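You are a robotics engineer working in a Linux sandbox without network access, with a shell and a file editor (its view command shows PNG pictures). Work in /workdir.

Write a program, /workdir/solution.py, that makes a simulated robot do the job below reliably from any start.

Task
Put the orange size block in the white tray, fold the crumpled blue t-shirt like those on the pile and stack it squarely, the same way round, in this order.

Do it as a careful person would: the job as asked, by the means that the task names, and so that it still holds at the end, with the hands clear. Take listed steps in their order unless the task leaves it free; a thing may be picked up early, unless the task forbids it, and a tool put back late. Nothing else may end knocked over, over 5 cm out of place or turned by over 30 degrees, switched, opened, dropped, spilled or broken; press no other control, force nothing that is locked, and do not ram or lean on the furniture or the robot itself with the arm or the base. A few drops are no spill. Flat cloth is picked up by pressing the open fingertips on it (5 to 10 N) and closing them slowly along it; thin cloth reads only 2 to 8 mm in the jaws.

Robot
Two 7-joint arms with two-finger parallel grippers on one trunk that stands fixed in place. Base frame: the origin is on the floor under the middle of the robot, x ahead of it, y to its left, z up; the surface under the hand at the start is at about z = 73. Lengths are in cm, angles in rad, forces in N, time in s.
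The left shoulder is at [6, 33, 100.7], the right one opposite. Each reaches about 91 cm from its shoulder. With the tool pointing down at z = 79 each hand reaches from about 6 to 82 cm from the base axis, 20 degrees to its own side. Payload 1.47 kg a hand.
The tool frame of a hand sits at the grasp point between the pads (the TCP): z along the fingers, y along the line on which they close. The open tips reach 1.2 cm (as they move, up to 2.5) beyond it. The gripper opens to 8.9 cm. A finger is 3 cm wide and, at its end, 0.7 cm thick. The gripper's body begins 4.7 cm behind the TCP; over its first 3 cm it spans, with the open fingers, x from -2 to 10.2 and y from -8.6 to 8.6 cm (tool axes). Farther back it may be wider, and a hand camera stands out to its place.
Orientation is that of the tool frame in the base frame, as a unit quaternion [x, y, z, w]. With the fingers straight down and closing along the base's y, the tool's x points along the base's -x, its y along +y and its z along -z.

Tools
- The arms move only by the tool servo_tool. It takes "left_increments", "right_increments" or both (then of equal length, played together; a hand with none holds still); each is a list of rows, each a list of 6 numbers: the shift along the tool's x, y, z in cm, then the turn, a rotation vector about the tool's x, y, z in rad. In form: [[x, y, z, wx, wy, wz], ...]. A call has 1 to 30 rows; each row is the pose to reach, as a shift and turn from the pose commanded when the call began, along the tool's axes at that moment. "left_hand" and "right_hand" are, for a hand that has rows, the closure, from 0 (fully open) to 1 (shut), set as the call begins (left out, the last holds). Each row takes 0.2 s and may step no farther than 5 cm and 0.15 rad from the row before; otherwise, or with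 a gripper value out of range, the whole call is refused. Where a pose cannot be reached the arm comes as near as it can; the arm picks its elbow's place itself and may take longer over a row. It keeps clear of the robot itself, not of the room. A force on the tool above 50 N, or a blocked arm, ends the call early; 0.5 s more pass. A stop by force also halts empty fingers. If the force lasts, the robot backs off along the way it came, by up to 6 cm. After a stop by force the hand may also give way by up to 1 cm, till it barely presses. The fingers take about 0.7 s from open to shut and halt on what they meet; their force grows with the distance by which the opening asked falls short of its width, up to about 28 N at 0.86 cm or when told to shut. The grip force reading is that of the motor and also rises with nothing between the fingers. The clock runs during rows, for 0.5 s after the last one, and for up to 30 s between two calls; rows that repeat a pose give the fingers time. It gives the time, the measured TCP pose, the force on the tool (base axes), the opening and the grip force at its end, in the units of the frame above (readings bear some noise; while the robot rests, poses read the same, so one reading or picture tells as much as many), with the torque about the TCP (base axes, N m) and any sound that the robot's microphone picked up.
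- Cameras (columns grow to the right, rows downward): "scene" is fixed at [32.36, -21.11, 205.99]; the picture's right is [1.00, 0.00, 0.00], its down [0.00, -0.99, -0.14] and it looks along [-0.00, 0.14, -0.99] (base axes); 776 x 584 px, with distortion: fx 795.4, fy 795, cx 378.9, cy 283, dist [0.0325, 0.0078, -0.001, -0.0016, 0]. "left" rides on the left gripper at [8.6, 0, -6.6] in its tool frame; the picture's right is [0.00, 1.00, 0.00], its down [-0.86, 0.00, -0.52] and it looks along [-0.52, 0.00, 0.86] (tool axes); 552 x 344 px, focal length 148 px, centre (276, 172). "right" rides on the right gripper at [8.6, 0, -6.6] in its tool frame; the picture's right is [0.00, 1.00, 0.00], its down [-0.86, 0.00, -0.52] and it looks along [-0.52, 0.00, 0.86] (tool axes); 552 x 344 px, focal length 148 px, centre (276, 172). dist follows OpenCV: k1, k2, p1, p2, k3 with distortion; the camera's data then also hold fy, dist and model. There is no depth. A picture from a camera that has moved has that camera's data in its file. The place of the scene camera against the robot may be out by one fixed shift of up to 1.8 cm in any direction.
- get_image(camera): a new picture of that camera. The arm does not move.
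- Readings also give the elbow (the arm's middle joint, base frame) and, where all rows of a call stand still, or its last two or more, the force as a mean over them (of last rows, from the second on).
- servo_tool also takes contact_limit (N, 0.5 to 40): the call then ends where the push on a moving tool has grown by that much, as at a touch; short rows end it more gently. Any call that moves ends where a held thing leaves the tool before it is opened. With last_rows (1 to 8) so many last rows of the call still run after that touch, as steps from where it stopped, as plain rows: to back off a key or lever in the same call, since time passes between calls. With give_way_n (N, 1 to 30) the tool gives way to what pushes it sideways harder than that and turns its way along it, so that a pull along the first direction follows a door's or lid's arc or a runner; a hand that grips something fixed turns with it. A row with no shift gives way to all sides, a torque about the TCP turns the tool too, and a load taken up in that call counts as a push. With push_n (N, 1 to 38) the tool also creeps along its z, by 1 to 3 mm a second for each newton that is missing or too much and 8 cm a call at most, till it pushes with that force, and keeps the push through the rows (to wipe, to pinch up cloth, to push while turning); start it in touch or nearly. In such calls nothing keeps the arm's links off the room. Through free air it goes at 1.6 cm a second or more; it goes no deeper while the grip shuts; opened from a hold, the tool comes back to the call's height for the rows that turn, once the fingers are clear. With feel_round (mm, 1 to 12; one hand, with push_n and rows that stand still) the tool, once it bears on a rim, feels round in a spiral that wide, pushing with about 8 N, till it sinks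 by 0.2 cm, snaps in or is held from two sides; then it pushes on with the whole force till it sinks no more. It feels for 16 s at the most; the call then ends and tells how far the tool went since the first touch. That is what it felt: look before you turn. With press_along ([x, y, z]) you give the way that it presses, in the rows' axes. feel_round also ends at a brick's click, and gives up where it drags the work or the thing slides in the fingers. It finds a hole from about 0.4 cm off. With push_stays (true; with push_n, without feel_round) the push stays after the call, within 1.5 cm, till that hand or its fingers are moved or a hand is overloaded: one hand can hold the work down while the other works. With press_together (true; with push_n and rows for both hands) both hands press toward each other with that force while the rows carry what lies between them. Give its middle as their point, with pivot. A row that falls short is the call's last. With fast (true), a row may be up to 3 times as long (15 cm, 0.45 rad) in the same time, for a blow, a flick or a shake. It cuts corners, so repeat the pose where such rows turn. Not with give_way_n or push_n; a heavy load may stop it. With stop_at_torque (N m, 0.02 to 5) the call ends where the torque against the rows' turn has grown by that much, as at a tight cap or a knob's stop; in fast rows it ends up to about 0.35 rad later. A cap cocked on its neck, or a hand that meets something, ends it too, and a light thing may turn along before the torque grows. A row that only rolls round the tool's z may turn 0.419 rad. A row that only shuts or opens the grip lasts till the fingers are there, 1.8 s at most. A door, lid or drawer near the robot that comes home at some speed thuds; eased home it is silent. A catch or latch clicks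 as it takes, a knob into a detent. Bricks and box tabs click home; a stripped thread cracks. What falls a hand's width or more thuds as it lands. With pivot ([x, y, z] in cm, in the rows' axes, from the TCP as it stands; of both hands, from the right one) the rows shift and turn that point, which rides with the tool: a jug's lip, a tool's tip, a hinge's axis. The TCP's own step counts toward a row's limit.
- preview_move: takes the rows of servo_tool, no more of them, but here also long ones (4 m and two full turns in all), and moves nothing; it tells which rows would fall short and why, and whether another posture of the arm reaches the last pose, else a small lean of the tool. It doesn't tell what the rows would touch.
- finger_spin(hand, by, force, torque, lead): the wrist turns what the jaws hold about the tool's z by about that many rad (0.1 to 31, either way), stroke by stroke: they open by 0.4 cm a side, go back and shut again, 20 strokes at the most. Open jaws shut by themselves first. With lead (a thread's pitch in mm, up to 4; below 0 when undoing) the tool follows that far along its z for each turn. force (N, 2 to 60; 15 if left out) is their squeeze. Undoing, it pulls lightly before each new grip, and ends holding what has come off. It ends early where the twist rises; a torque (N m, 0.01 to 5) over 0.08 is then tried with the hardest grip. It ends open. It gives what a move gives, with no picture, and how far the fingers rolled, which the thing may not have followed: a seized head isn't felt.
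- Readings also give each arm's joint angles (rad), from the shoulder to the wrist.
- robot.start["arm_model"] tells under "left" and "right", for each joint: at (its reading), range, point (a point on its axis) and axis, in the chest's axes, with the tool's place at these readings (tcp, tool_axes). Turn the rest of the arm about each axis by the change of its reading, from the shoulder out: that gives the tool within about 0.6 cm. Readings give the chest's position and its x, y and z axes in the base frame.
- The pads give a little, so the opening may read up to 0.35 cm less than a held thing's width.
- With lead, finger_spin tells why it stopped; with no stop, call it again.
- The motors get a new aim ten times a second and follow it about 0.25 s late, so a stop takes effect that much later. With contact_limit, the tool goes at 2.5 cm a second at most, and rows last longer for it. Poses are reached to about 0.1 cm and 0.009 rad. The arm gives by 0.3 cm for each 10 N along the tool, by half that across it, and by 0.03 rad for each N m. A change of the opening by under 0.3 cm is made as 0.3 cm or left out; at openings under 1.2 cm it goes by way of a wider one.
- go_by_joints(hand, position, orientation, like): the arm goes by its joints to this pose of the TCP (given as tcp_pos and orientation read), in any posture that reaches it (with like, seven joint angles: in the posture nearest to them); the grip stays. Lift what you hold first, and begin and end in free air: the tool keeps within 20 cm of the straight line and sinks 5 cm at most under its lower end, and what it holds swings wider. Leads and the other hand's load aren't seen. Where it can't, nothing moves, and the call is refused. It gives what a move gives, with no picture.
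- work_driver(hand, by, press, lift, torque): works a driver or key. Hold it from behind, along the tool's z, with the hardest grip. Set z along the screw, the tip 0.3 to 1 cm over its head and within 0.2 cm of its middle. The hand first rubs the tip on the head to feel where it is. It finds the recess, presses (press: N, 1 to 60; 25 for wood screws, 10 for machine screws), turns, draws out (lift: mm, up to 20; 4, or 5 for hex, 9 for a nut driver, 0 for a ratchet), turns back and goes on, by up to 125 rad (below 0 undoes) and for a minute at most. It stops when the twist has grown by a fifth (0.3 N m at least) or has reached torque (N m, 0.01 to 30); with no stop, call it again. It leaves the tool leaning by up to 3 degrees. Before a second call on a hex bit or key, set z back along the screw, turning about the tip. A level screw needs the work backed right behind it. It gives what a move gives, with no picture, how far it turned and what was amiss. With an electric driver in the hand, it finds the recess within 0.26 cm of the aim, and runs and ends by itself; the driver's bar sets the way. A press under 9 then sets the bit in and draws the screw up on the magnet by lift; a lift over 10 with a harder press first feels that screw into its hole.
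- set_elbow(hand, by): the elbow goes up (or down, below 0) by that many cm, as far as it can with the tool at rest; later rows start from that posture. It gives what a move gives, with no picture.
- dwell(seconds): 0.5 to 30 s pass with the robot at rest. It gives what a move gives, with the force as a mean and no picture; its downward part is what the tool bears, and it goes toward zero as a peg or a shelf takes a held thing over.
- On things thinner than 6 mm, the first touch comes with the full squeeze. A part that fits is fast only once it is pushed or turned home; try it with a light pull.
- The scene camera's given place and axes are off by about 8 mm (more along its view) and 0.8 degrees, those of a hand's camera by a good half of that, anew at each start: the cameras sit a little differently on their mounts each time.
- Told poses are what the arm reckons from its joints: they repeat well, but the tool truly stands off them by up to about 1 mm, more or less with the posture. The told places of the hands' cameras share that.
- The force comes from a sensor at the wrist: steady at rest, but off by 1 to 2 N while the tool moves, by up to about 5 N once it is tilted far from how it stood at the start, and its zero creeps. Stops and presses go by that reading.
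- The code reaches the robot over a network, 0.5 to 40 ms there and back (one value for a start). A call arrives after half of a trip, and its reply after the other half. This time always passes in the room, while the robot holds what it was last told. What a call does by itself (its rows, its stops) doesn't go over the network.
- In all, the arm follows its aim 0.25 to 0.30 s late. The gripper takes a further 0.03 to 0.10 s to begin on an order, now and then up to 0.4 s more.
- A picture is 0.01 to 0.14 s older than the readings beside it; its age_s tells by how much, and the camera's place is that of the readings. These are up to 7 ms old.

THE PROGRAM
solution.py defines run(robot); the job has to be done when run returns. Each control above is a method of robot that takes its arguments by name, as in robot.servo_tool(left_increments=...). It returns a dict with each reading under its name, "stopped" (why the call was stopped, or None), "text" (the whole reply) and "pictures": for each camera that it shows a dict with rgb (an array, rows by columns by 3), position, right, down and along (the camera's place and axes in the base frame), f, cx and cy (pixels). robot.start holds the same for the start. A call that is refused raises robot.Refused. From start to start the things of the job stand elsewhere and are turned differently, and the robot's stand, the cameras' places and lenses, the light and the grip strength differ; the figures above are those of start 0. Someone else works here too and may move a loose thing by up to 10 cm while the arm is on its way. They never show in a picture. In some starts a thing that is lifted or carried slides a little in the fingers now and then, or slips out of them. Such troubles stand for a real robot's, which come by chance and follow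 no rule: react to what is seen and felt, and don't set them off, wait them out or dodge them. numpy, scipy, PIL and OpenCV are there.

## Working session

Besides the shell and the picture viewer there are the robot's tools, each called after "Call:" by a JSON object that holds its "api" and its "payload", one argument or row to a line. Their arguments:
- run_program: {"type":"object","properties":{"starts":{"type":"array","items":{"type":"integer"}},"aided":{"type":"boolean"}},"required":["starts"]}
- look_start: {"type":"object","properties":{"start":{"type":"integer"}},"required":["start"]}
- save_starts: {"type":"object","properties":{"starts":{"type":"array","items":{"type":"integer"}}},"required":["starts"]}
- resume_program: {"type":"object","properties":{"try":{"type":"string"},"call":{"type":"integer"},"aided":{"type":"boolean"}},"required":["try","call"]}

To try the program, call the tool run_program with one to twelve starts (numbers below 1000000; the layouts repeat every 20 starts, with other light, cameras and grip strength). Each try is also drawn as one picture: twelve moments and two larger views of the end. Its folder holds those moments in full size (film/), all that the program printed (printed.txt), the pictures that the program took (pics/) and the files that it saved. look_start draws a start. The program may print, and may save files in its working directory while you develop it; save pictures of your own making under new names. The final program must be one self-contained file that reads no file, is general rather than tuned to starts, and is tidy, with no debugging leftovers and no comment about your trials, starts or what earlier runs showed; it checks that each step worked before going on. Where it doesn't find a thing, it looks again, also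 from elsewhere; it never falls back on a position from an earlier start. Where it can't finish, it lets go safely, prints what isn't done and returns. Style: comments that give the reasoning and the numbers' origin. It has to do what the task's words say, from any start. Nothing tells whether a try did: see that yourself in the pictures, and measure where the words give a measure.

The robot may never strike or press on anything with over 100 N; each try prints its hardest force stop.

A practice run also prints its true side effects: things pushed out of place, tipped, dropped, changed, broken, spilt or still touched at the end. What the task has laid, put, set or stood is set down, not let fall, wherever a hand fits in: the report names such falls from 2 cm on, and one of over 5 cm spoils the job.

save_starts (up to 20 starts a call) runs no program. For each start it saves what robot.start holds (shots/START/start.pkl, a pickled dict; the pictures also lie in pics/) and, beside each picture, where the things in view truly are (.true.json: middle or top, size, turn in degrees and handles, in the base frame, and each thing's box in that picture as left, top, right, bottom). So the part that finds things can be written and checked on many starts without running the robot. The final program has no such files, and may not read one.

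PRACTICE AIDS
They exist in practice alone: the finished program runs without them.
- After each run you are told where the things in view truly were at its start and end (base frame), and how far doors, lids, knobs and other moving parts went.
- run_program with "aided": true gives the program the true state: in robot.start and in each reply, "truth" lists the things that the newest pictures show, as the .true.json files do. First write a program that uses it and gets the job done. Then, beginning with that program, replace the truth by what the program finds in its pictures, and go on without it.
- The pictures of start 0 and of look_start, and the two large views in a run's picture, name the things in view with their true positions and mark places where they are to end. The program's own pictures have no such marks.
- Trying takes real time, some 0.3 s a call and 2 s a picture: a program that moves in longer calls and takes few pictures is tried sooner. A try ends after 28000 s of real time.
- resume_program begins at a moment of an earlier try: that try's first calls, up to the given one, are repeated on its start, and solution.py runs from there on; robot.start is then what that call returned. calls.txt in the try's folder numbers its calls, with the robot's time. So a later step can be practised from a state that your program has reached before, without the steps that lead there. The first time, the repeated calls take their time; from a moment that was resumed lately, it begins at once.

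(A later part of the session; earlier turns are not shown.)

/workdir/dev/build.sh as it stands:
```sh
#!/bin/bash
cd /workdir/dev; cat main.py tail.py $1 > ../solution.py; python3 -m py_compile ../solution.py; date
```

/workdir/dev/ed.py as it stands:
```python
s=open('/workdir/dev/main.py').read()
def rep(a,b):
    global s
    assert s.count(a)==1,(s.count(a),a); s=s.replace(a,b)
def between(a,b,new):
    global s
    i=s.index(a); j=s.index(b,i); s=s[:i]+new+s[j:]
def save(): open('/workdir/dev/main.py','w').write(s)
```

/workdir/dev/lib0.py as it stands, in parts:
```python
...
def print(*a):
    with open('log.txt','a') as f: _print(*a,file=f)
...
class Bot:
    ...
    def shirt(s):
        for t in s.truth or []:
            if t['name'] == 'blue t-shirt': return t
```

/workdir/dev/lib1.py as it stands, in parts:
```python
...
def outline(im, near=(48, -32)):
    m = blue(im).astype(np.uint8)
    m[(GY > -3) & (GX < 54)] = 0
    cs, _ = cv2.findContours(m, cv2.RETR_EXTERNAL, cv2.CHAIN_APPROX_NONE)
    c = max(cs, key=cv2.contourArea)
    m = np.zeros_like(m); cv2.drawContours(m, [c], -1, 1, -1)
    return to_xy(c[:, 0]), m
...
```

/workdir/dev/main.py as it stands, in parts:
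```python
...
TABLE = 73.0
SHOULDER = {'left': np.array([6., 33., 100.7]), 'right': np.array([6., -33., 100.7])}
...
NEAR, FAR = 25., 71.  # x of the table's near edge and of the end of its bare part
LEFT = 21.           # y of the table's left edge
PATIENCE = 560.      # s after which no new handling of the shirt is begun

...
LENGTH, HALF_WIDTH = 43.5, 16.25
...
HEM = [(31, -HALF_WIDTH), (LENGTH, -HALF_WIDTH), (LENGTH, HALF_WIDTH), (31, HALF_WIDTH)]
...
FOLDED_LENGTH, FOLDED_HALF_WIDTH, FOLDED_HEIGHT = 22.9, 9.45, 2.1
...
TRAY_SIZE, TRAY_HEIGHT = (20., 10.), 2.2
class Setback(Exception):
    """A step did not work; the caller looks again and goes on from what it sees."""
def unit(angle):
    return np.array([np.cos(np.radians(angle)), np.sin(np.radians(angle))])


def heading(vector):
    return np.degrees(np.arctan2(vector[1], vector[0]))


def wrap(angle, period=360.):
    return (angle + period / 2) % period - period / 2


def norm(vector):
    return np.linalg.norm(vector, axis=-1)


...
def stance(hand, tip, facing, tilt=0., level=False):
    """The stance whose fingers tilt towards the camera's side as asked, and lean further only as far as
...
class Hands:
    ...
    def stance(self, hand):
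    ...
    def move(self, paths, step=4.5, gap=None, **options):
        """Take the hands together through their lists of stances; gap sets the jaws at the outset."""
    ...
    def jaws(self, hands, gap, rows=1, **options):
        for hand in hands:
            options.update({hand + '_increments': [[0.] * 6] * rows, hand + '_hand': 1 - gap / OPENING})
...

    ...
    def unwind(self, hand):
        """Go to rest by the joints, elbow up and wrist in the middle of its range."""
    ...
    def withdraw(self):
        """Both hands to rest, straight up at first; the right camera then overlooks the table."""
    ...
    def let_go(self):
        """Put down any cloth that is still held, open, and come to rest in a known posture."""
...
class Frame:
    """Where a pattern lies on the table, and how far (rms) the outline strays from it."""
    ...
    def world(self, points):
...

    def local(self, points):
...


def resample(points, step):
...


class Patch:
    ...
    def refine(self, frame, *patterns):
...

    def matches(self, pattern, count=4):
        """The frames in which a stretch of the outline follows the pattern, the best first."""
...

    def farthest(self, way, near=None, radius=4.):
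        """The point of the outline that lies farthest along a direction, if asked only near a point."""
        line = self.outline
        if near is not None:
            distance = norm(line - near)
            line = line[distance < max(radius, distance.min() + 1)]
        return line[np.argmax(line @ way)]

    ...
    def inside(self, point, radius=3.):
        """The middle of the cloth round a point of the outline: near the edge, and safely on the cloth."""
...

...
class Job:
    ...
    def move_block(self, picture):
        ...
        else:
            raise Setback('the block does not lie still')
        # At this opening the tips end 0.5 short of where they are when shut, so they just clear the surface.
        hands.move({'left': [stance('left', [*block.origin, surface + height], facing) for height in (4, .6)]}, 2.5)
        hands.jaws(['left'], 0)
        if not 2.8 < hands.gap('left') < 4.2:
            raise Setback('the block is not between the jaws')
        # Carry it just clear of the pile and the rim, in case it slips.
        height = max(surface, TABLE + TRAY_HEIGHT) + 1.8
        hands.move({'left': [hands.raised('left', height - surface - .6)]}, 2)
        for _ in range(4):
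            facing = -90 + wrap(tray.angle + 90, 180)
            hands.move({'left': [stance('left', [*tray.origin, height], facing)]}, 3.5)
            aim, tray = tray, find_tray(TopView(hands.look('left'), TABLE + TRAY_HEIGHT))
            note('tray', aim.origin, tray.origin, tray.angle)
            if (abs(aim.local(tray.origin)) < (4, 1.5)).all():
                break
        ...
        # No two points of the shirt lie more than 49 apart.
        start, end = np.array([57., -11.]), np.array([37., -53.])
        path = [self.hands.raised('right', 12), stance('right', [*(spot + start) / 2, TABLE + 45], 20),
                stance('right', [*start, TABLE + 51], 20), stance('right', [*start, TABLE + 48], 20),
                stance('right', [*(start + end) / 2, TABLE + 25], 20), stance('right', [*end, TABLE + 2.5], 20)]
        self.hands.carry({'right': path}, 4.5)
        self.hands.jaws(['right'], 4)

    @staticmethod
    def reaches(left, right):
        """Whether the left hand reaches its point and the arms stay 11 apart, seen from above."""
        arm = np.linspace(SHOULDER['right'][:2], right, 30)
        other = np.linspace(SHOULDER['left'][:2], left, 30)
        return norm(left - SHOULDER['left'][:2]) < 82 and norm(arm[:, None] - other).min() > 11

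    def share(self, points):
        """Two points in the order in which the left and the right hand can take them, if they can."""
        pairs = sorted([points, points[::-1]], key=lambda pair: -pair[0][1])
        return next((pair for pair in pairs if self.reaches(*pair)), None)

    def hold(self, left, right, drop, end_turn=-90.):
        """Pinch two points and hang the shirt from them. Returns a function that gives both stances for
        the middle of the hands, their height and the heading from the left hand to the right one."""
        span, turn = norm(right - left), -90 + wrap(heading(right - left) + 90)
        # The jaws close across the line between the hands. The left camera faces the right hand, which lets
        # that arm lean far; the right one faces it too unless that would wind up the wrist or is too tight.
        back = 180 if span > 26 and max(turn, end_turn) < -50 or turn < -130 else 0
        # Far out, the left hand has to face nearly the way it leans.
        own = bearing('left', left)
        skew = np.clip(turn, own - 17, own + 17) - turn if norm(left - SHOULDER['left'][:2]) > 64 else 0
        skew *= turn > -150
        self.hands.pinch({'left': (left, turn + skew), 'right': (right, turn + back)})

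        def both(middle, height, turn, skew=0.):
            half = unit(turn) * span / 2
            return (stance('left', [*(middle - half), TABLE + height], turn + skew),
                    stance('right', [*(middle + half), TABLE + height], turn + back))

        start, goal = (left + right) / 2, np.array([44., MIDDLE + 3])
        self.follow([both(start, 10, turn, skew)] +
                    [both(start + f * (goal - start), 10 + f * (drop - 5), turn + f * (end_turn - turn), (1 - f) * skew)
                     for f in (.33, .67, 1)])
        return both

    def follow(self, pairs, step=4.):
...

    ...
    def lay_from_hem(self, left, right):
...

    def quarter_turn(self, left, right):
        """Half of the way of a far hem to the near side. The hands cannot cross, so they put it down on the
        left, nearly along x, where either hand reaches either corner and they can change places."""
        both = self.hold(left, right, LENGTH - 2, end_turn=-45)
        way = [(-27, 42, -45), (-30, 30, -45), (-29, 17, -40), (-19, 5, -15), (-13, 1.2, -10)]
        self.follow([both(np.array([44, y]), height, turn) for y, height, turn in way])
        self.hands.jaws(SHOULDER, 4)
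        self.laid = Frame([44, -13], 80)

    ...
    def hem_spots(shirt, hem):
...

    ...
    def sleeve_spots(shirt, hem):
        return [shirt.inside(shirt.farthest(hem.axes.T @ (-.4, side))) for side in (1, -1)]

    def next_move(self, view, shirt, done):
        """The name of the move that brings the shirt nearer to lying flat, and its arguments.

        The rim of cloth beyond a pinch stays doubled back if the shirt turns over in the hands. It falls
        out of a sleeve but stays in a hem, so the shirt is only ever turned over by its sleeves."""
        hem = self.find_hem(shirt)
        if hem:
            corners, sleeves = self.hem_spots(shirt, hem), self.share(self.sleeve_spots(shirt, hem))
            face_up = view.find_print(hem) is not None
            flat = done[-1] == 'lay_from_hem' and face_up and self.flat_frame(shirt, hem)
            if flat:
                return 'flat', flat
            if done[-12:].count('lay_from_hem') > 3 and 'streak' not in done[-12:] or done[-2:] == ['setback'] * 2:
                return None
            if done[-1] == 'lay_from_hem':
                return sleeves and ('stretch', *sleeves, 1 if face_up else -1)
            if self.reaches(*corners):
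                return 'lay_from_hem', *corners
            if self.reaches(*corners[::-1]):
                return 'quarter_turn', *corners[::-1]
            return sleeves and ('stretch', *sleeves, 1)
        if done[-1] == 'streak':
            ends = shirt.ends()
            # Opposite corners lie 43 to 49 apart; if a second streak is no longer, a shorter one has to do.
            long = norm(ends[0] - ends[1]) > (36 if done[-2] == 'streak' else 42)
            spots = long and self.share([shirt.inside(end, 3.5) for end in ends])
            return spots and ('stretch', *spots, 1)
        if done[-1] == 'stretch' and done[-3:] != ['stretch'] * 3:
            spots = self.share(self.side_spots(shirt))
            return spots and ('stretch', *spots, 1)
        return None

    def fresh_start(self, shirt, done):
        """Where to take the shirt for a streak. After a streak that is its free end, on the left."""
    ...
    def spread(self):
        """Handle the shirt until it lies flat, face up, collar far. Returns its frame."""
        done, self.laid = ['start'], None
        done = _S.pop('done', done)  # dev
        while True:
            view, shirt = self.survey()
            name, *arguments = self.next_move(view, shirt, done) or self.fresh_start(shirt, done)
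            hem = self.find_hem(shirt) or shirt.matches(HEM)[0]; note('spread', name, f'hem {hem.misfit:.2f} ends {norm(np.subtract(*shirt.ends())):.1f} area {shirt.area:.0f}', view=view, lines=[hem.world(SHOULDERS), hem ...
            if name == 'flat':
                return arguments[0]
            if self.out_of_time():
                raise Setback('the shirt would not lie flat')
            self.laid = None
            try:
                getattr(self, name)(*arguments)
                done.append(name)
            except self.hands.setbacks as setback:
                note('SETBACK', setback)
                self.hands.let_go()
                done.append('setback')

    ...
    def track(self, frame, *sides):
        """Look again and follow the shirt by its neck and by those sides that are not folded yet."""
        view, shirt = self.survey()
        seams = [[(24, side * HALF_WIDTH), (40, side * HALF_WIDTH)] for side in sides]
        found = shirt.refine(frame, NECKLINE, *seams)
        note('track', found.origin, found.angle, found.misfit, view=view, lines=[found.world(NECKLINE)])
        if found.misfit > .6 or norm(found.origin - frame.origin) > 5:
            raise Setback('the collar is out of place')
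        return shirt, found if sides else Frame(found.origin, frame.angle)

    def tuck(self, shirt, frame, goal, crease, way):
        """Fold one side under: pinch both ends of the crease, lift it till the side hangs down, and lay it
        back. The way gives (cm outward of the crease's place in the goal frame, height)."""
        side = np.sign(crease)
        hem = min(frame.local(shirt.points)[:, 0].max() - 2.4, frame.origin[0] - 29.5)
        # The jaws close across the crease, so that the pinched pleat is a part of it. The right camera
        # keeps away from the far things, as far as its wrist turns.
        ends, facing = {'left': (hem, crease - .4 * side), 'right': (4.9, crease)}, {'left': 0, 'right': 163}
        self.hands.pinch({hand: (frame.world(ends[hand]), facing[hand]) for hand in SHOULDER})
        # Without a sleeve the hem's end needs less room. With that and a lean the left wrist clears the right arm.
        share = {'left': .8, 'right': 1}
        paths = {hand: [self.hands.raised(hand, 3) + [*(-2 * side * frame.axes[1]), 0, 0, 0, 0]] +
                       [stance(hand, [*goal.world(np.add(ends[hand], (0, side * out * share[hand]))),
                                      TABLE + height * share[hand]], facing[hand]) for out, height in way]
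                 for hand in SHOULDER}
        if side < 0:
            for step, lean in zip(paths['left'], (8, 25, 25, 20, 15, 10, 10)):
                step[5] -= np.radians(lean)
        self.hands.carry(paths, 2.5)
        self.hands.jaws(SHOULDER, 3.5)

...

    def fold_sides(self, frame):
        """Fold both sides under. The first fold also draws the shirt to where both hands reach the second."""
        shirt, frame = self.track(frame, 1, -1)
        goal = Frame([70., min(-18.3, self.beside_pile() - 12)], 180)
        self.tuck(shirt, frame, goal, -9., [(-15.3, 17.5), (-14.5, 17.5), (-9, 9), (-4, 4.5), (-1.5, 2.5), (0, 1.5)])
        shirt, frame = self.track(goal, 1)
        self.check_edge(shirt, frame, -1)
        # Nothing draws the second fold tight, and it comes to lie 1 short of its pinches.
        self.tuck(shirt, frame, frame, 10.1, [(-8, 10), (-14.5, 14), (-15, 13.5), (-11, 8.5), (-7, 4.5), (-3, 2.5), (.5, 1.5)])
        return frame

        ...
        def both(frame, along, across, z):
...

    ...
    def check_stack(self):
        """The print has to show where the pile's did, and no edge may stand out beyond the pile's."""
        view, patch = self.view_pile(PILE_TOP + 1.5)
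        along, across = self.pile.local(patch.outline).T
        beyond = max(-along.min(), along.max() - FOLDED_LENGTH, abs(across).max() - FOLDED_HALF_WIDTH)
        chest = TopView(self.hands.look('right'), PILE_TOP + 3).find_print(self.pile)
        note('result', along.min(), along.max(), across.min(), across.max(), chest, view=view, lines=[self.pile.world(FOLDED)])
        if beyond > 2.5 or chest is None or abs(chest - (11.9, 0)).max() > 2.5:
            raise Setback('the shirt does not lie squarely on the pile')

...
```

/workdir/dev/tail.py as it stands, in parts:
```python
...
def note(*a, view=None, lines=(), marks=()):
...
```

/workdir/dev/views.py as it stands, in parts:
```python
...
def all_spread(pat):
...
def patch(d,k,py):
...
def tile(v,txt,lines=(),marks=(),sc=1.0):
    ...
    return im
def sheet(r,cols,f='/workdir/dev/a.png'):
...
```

```bash
cd /workdir; cp dev/main.py dev/main_v4.py; python3 - <<'EOF'
exec(open('/workdir/dev/ed.py').read())
rep("PATIENCE = 560. ","PATIENCE = 400. ")
rep("height = max(surface, TABLE + TRAY_HEIGHT) + 1.8","height = max(surface, TABLE + TRAY_HEIGHT) + 1.4")
rep('''    def farthest(self, way, near=None, radius=4.):''','''    def straight_sides(self):
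        """The sides of the hull that the outline follows closely from one sharp corner to the next, as
        (first corner, second corner), the clearest first."""
        corners = cv2.approxPolyDP(cv2.convexHull(self.outline.astype(np.float32)), 2.2, True)[:, 0].astype(float)
        ways = np.roll(corners, -1, 0) - corners
        turns = wrap(heading(ways.T) - np.roll(heading(ways.T), 1))
        sides = []
        for corner, way, turn in zip(corners, ways, np.minimum(turns, np.roll(turns, -1))):
            depth = self.depth(resample([corner, corner + way], self.STEP))
            # A cm of waviness weighs as much as 8 degrees of bluntness; an armpit's notch is over 2 deep.
            if depth.min() > -2.1:
                sides.append((turn - 8 * np.ptp(depth), corner, corner + way))
        return [ends for clarity, *ends in sorted(sides, key=lambda side: -side[0]) if clarity > 44]

    def farthest(self, way, near=None, radius=4.):''')
rep("def hold(self, left, right, drop, end_turn=-90.):","def hold(self, left, right, drop, to_turn=False):")
rep("back = 180 if span > 26 and max(turn, end_turn) < -50 or turn < -130 else 0","back = 180 if span > 26 and turn < -50 and not to_turn or turn < -130 else 0")
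rep("turn + f * (end_turn - turn), (1 - f) * skew)","turn - f * (90 + turn), (1 - f) * skew)")
between("        both = self.hold(left, right, LENGTH - 2, end_turn=-45)","    @staticmethod\n    def hem_spots",'''        both = self.hold(left, right, LENGTH - 2, to_turn=True)
        # The shoulders are heaped up in the middle first, so that the corners come to lie clear of them.
        way = [(46, -36, 42, -90), (46, -36, 21, -88), (46, -30, 12, -62), (45, -20, 5, -30), (44.5, -13, 1.2, -10)]
        self.follow([both(np.array([x, y]), height, turn) for x, y, height, turn in way])
        self.hands.jaws(SHOULDER, 4)
        self.laid = Frame([44.5, -13], 80)

    def find_hem(self, shirt, last):
        """The shirt's frame as its hem gives it. Where one is expected, a corner may be tucked under."""
        if last == 'quarter_turn':
            return Frame(self.laid.world([2 - LENGTH, 0]), self.laid.angle)
        if shirt.area > 700:
            if self.laid:
                beyond = self.laid.local(shirt.outline)[:, 0].max()
                hem = shirt.refine(Frame(self.laid.world([beyond - LENGTH, 0]), self.laid.angle), HEM)
                if hem.misfit < 1.7 and abs(wrap(hem.angle - self.laid.angle)) < 10:
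                    return hem
            hem = shirt.matches(HEM)[0]
            if hem.misfit < .6:
                return hem
        if last == 'stretch':
            # No other edge is straight for so long, but for the fold that hung between the hands.
            for first, second in shirt.straight_sides():
                angle = heading(second - first) - 90
                if 21 < norm(second - first) < 34 and abs(wrap(angle - self.laid.angle)) < 155:
                    return Frame((first + second) / 2 - LENGTH * unit(angle), angle)
        return None

''')
rep('''        return [shirt.inside(shirt.farthest(hem.axes.T @ (-.4, side))) for side in (1, -1)]
''','''        return [shirt.inside(shirt.farthest(hem.axes.T @ (-.4, side))) for side in (1, -1)]
''')
rep('''        hem = self.find_hem(shirt)
        if hem:
            corners, sleeves = self.hem_spots(shirt, hem), self.share(self.sleeve_spots(shirt, hem))
''','''        hem = self.find_hem(shirt, done[-1])
        if hem:
            corners, sleeves = self.hem_spots(shirt, hem), self.sleeve_spots(shirt, hem)
            sleeves = norm(sleeves[0] - sleeves[1]) > 28 and self.share(sleeves)
''')
rep("if done[-1] == 'stretch' and done[-3:] != ['stretch'] * 3:","""# A shirt that covers less has been wrung, and only a streak undoes that.
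        if done[-1] == 'stretch' and shirt.area > 460 and done[-5:] != ['stretch'] * 5:""")
rep("hem = self.find_hem(shirt) or shirt.matches","hem = self.find_hem(shirt, done[-1]) or shirt.matches")
rep("if found.misfit > .6 or","if found.misfit > 1.1 or")
rep("hem = min(frame.local(shirt.points)[:, 0].max() - 2.4, frame.origin[0] - 29.5)","hem = min(frame.local(shirt.points)[:, 0].max() - 2.4, frame.origin[0] - NEAR - 2.5, 40.5)")
rep("def tuck(self, shirt, frame, goal, crease, way):","def tuck(self, shirt, frame, goal, crease, way):")
rep("(hem, crease - .4 * side)","(hem, crease + .4 * side)")
rep("goal, -9., [","goal, -7.9, [")
rep("frame, 10.1, [","frame, 9., [")
between("    @staticmethod\n    def check_edge","    def fold_sides",'''    @staticmethod
    def check_edge(shirt, frame, side):
        """A folded side has to run straight, a little within those of the pile: it widens on the way there."""
        edge = np.array([shirt.edge(frame, along, side) for along in range(6, 41, 3)])
        note('edge', side, edge)
        if edge.min() < 5 or edge.max() > FOLDED_HALF_WIDTH + 1.8:
            raise Setback('a side is not folded under')

''')
rep("if beyond > 2.5 or chest is None","if beyond > 2.5 or np.ptp(across) > 2 * FOLDED_HALF_WIDTH + 2.5 or chest is None")
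save()
EOF
cat > /tmp/h.py <<'EOF'
exec(open('/workdir/dev/views.py').read())
L=[x for x in all_spread('0[23]*_start*') if x[2] in('stretch',) and x[3] in('stretch','streak')]
r=[]
class R: start={}; Refused=Exception
for d,k,prev,name,py in L:
    if '020' in d: continue
    v,p=patch(d,k,py); j=Job(R); j.laid=Frame([p.outline[:,0].max()-2,-30],180)
    done=['start','streak','stretch']
    nm,*a=j.next_move(v,p,done) or j.fresh_start(p,done)
    hem=j.find_hem(p,'stretch')
    r.append(tile(v,f"{d.split('/')[-1].replace('_start','/')}:{k} A{p.area:.0f}\n{nm}",[hem.world(HEM)] if hem else [],[m for m in a if isinstance(m,np.ndarray)],sc=.40))
print(len(r)); sheet(r,10)
EOF
python3 /tmp/h.py
```

```text
54
```

View /workdir/dev/a.png

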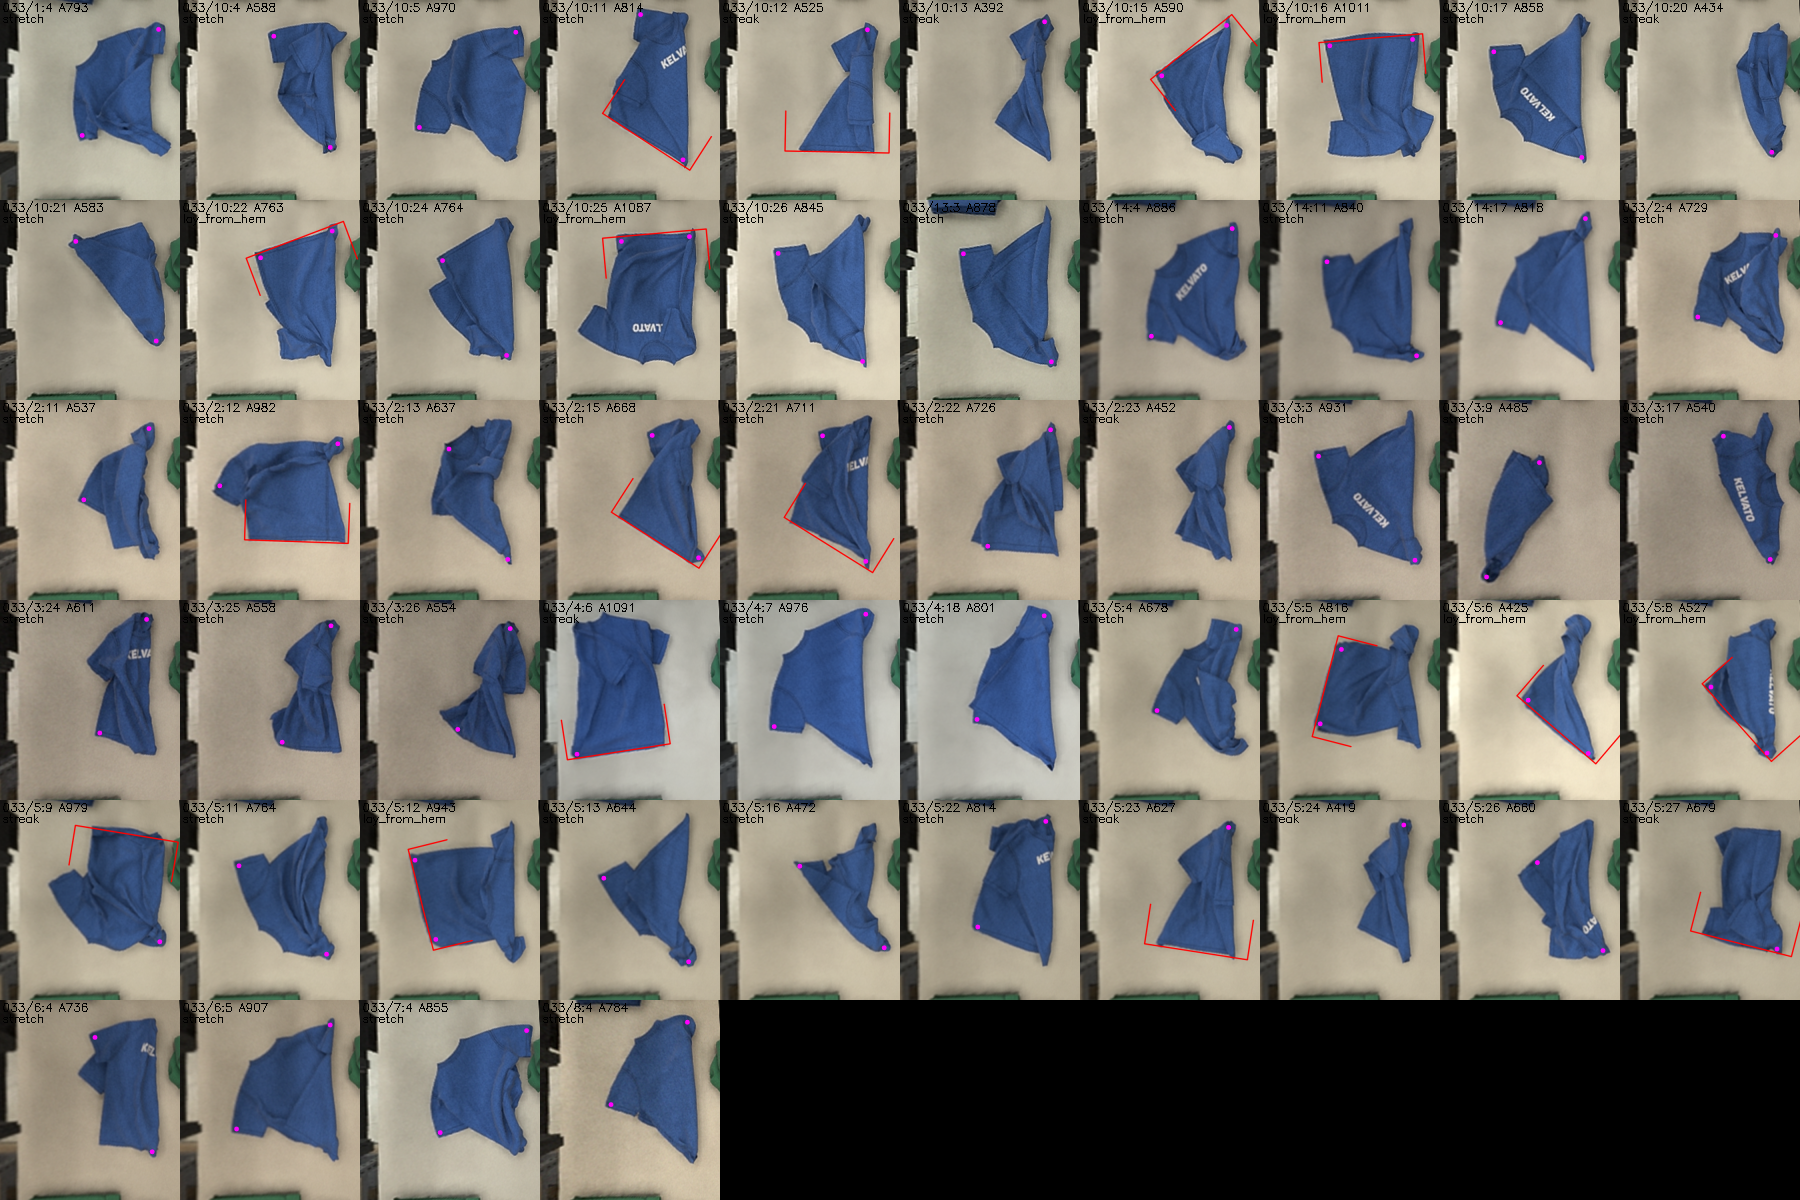

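```bash
cd /workdir; python3 - <<'EOF'
exec(open('/workdir/dev/ed.py').read())
rep('''            return sleeves and ('stretch', *sleeves, 1)
        if done[-1] == 'streak':''','''            if sleeves:
                return 'stretch', *sleeves, 1
        if done[-1] == 'streak':''')
rep("""        # A shirt that covers less has been wrung, and only a streak undoes that.
        if done[-1] == 'stretch' and shirt.area > 460 and done[-5:] != ['stretch'] * 5:""",
"""        # Flat, it covers 1400 square cm. If stretching leaves it small it is twisted, which a streak undoes.
        twisted = shirt.area < 640 and done[-2:] == ['stretch'] * 2
        if done[-1] == 'stretch' and not twisted and done[-5:] != ['stretch'] * 5:""")
save()
EOF
cat /tmp/m.py; bash dev/build.sh; python3 /tmp/m.py 2>&1 | tail -5
cat > dev/e9.py <<'EOF'

def _entry(robot):
    j = Job(robot); h = j.hands
    h.unwind('right'); h.withdraw()
    # arms only: hover instead of pinching
    def pinch(spots, gap=3.5, surface=TABLE, thickness=.7):
        over = {hand: stance(hand, [*xy, surface + 14], *turn, level=True) for hand, (xy, *turn) in spots.items()}
        h.move({hand: [goal + [0, 0, 9, 0, 0, 0], goal] for hand, goal in over.items()}, gap=gap)
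    h.pinch = pinch; h.check_hold = lambda hands: None
    for l, r in (([59, -16.], [57, -45.]),):
        try:
            j.quarter_turn(np.array(l), np.array(r)); h.withdraw()
            j.lay_from_hem(np.array([58.5, -15.5]), np.array([30, -10.5])); h.withdraw()
        except h.setbacks as e: note('SETBACK', e); h.let_go()
EOF
bash dev/build.sh e9.py
```

```text
__name__='x'; exec(open('/workdir/dev/mock.py').read())
m=Mock([raw('032_start9',0),raw('032_start9',1),raw('032_start9',3),raw('032_start9',5)]); m.block=False
gi=m.get_image
def g(camera):
    if camera=='right' and m.now['right_tcp_pos'][1]>-10: return dict(pictures={camera:raw('032_start9',4 if m.k<4 else 6)})
    return gi(camera)
m.get_image=g
Job.put_block_in_tray=lambda s:(s.hands.unwind('left'),True)[1]
_S['done']=['streak','stretch']; PATIENCE=250
run(m)
j=Job(m); j.hands.now=m.now; j.pile=Frame([52.8,9.9],-178.); print('quarter'); j.quarter_turn(np.array([66,-15.]),np.array([66,-45.])); j.hands.withdraw(); print('lay'); j.lay_from_hem(np.array([58,-14.5]),np.array([30,-9.5]))
j.hands.move({'left':[stance('left',[40,14,90],90,-13)],'right':[stance('right',[40,5,90],-90,-13)]},gap=0); j.hands.let_go()
j.streak(np.array([40,9.]),0,PILE_TOP+1.5)
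os.system("grep -v '^  [0-9]' log.txt")
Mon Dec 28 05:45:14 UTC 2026
##  t=73 call=43 real=4 edge 1 [7.4, 7.4, 7.4, 7.1, 7.0, 7.2, 7.2, 7.2, 7.2, 7.1, 7.1, 7.1]
## v07 t=98 call=57 real=5 result 0.75 23.80 -8.66 9.54 [11.5, -0.2]
END t=100 real=5
quarter
lay
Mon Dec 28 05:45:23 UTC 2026
```

Call:
{"api": "run_program", "payload": {
  "starts": [0],
  "aided": true
}}

```text
start 0: the program ran to its end; ended at 48 s after 12 calls; force stops 0; side effects: none; picture: runs/034_start0/film.png
truly, at the start (base frame, cm): orange size block middle [35.3, 10.0, 78.6], turned -87.0 degrees; team tee tray top [60.3, 10.2, 73.4], turned -90.0 degrees; blue t-shirt middle [48.0, -34.2, 76.2], its own corners (two of the hem, then the upper outer ends) [[47.1, -38.5, 73.1], [45.2, -33.6, 73.2], [46.8, -22.9, 73.1], [53.5, -38.0, 73.1]], the middle of its top edge [48.3, -30.7, 77.3], 20% lying open; folded blue t-shirt middle [39.9, 10.4, 76.1], turned -90.0 degrees; folded blue t-shirt middle [39.8, 9.5, 74.0], turned -93.0 degrees; white tray middle [60.3, 10.2, 74.1], turned -90.0 degrees
truly, at the end (base frame, cm): orange size block middle [35.3, 10.0, 78.6], turned -87.0 degrees; team tee tray top [60.3, 10.2, 73.4], turned -90.0 degrees; blue t-shirt middle [48.5, -33.2, 75.8], its own corners (two of the hem, then the upper outer ends) [[47.1, -38.5, 73.1], [45.2, -33.6, 73.2], [46.8, -22.9, 73.1], [53.5, -38.0, 73.1]], the middle of its top edge [49.8, -29.1, 75.8], 21% lying open; folded blue t-shirt middle [39.9, 10.4, 76.1], turned -90.0 degrees; folded blue t-shirt middle [39.8, 9.5, 74.0], turned -93.0 degrees; white tray middle [60.3, 10.2, 74.1], turned -90.0 degrees
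```

```bash
cd /workdir; cut -c1-330 runs/034_start0/log.txt; bash dev/build.sh
```

```text
  1 3.5 go_by n=0 R [52.04, -31.01, 113.0] F=[-0.4, 0.0, 0.4] g=8.88 j=[0.1, -0.0, -0.1, 1.6, -0.0, 1.6, -0.0]  
  2 8.9 servo n=24 L [37.97, 28.06, 103.46] F=[-0.1, -0.1, 0.2] g=8.88 j=[0.0, -0.5, 0.1, 2.3, 0.1, 1.3, -0.1]  
  3 12.7 servo n=15 L [58.71, -15.7, 89.58] F=[-0.2, 0.1, -0.6] g=3.47 j=[0.5, 0.9, 0.4, 1.0, -0.3, 1.1, -0.2] R [56.89, -44.94, 89.47] F=[0.3, -0.2, 0.2] g=3.52 j=[-0.0, 0.3, -0.2, 1.9, 0.1, 1.0, 1.4]  
  4 16.7 servo n=13 L [43.54, -11.77, 122.08] F=[-0.2, 0.0, 0.2] g=0.0 j=[0.5, 0.3, 0.5, 1.0, -0.2, 1.6, -0.6] R [43.95, -41.47, 121.94] F=[0.0, -0.1, 0.3] g=0.0 j=[-0.0, -0.2, -0.2, 1.5, -0.0, 1.8, 1.4]  
  5 22.5 servo n=22 L [30.08, -10.56, 76.77] F=[0.0, -0.1, 0.0] g=0.0 j=[0.8, 0.4, 0.3, 2.1, -0.2, 0.6, 1.0] R [58.67, -15.48, 76.72] F=[-0.1, -0.3, 0.6] g=0.0 j=[0.2, 0.6, 0.1, 1.9, -0.1, 0.7, 0.5]  
  6 23.7 servo n=1 L [30.07, -10.56, 76.77] F=[0.2, -0.1, 0.1] g=4.0 j=[0.8, 0.4, 0.3, 2.1, -0.2, 0.6, 1.0] R [58.67, -15.48, 76.72] F=[-0.1, -0.3, 0.5] g=4.0 j=[0.2, 0.6, 0.1, 1.9, -0.1, 0.7, 0.5]  
  7 26.7 servo n=12 L [38.01, 27.95, 103.6] F=[0.2, 0.0, -0.2] g=4.0 j=[0.4, -0.5, -0.2, 2.3, -0.1, 1.3, 0.1] R [51.86, -31.09, 112.86] F=[-0.2, -0.1, 0.0] g=4.0 j=[0.0, -0.0, -0.0, 1.6, 0.0, 1.6, 0.0]  
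  8 32.7 servo n=26 L [58.16, -15.4, 89.57] F=[0.1, 0.2, -0.1] g=3.47 j=[0.7, 0.8, 0.1, 1.1, -0.2, 1.1, -2.5] R [29.9, -10.55, 89.67] F=[-0.1, 0.0, 0.7] g=3.47 j=[0.3, -0.4, 0.5, 2.6, 0.2, 0.9, 0.7]  
  9 36.8 servo n=17 L [43.47, -12.0, 122.32] F=[-0.2, 0.2, 0.2] g=0.0 j=[0.9, 0.3, -0.1, 1.0, 0.0, 1.6, -0.7] R [44.12, -41.34, 122.04] F=[0.1, 0.2, 0.1] g=0.0 j=[0.5, -0.2, -0.6, 1.5, -0.1, 1.8, -1.7]  
  10 42.8 servo n=27 L [27.81, -15.5, 76.62] F=[0.4, 0.1, -0.1] g=0.0 j=[1.2, 0.5, -0.0, 2.0, 0.0, 0.6, -0.4] R [27.52, -44.43, 76.7] F=[-0.4, 0.2, 0.2] g=0.0 j=[0.1, -0.3, -0.8, 3.0, -0.6, 0.4, -1.7]  
  11 44.0 servo n=1 L [27.77, -15.64, 76.65] F=[0.2, 0.2, 0.0] g=4.0 j=[1.2, 0.5, -0.0, 2.0, 0.0, 0.6, -0.4] R [27.51, -44.43, 76.69] F=[-0.1, 0.0, 0.1] g=4.0 j=[0.1, -0.3, -0.8, 3.0, -0.6, 0.4, -1.7]  
  12 47.6 servo n=14 L [37.99, 27.99, 103.66] F=[-0.1, 0.0, -0.2] g=4.0 j=[0.7, -0.6, -0.4, 2.3, -0.2, 1.4, 0.2] R [52.17, -31.01, 112.95] F=[-0.2, -0.4, 0.3] g=4.0 j=[0.1, -0.0, -0.1, 1.6, 0.0, 1.6, -0.0]  
END t=48 real=109
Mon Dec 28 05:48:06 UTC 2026
```

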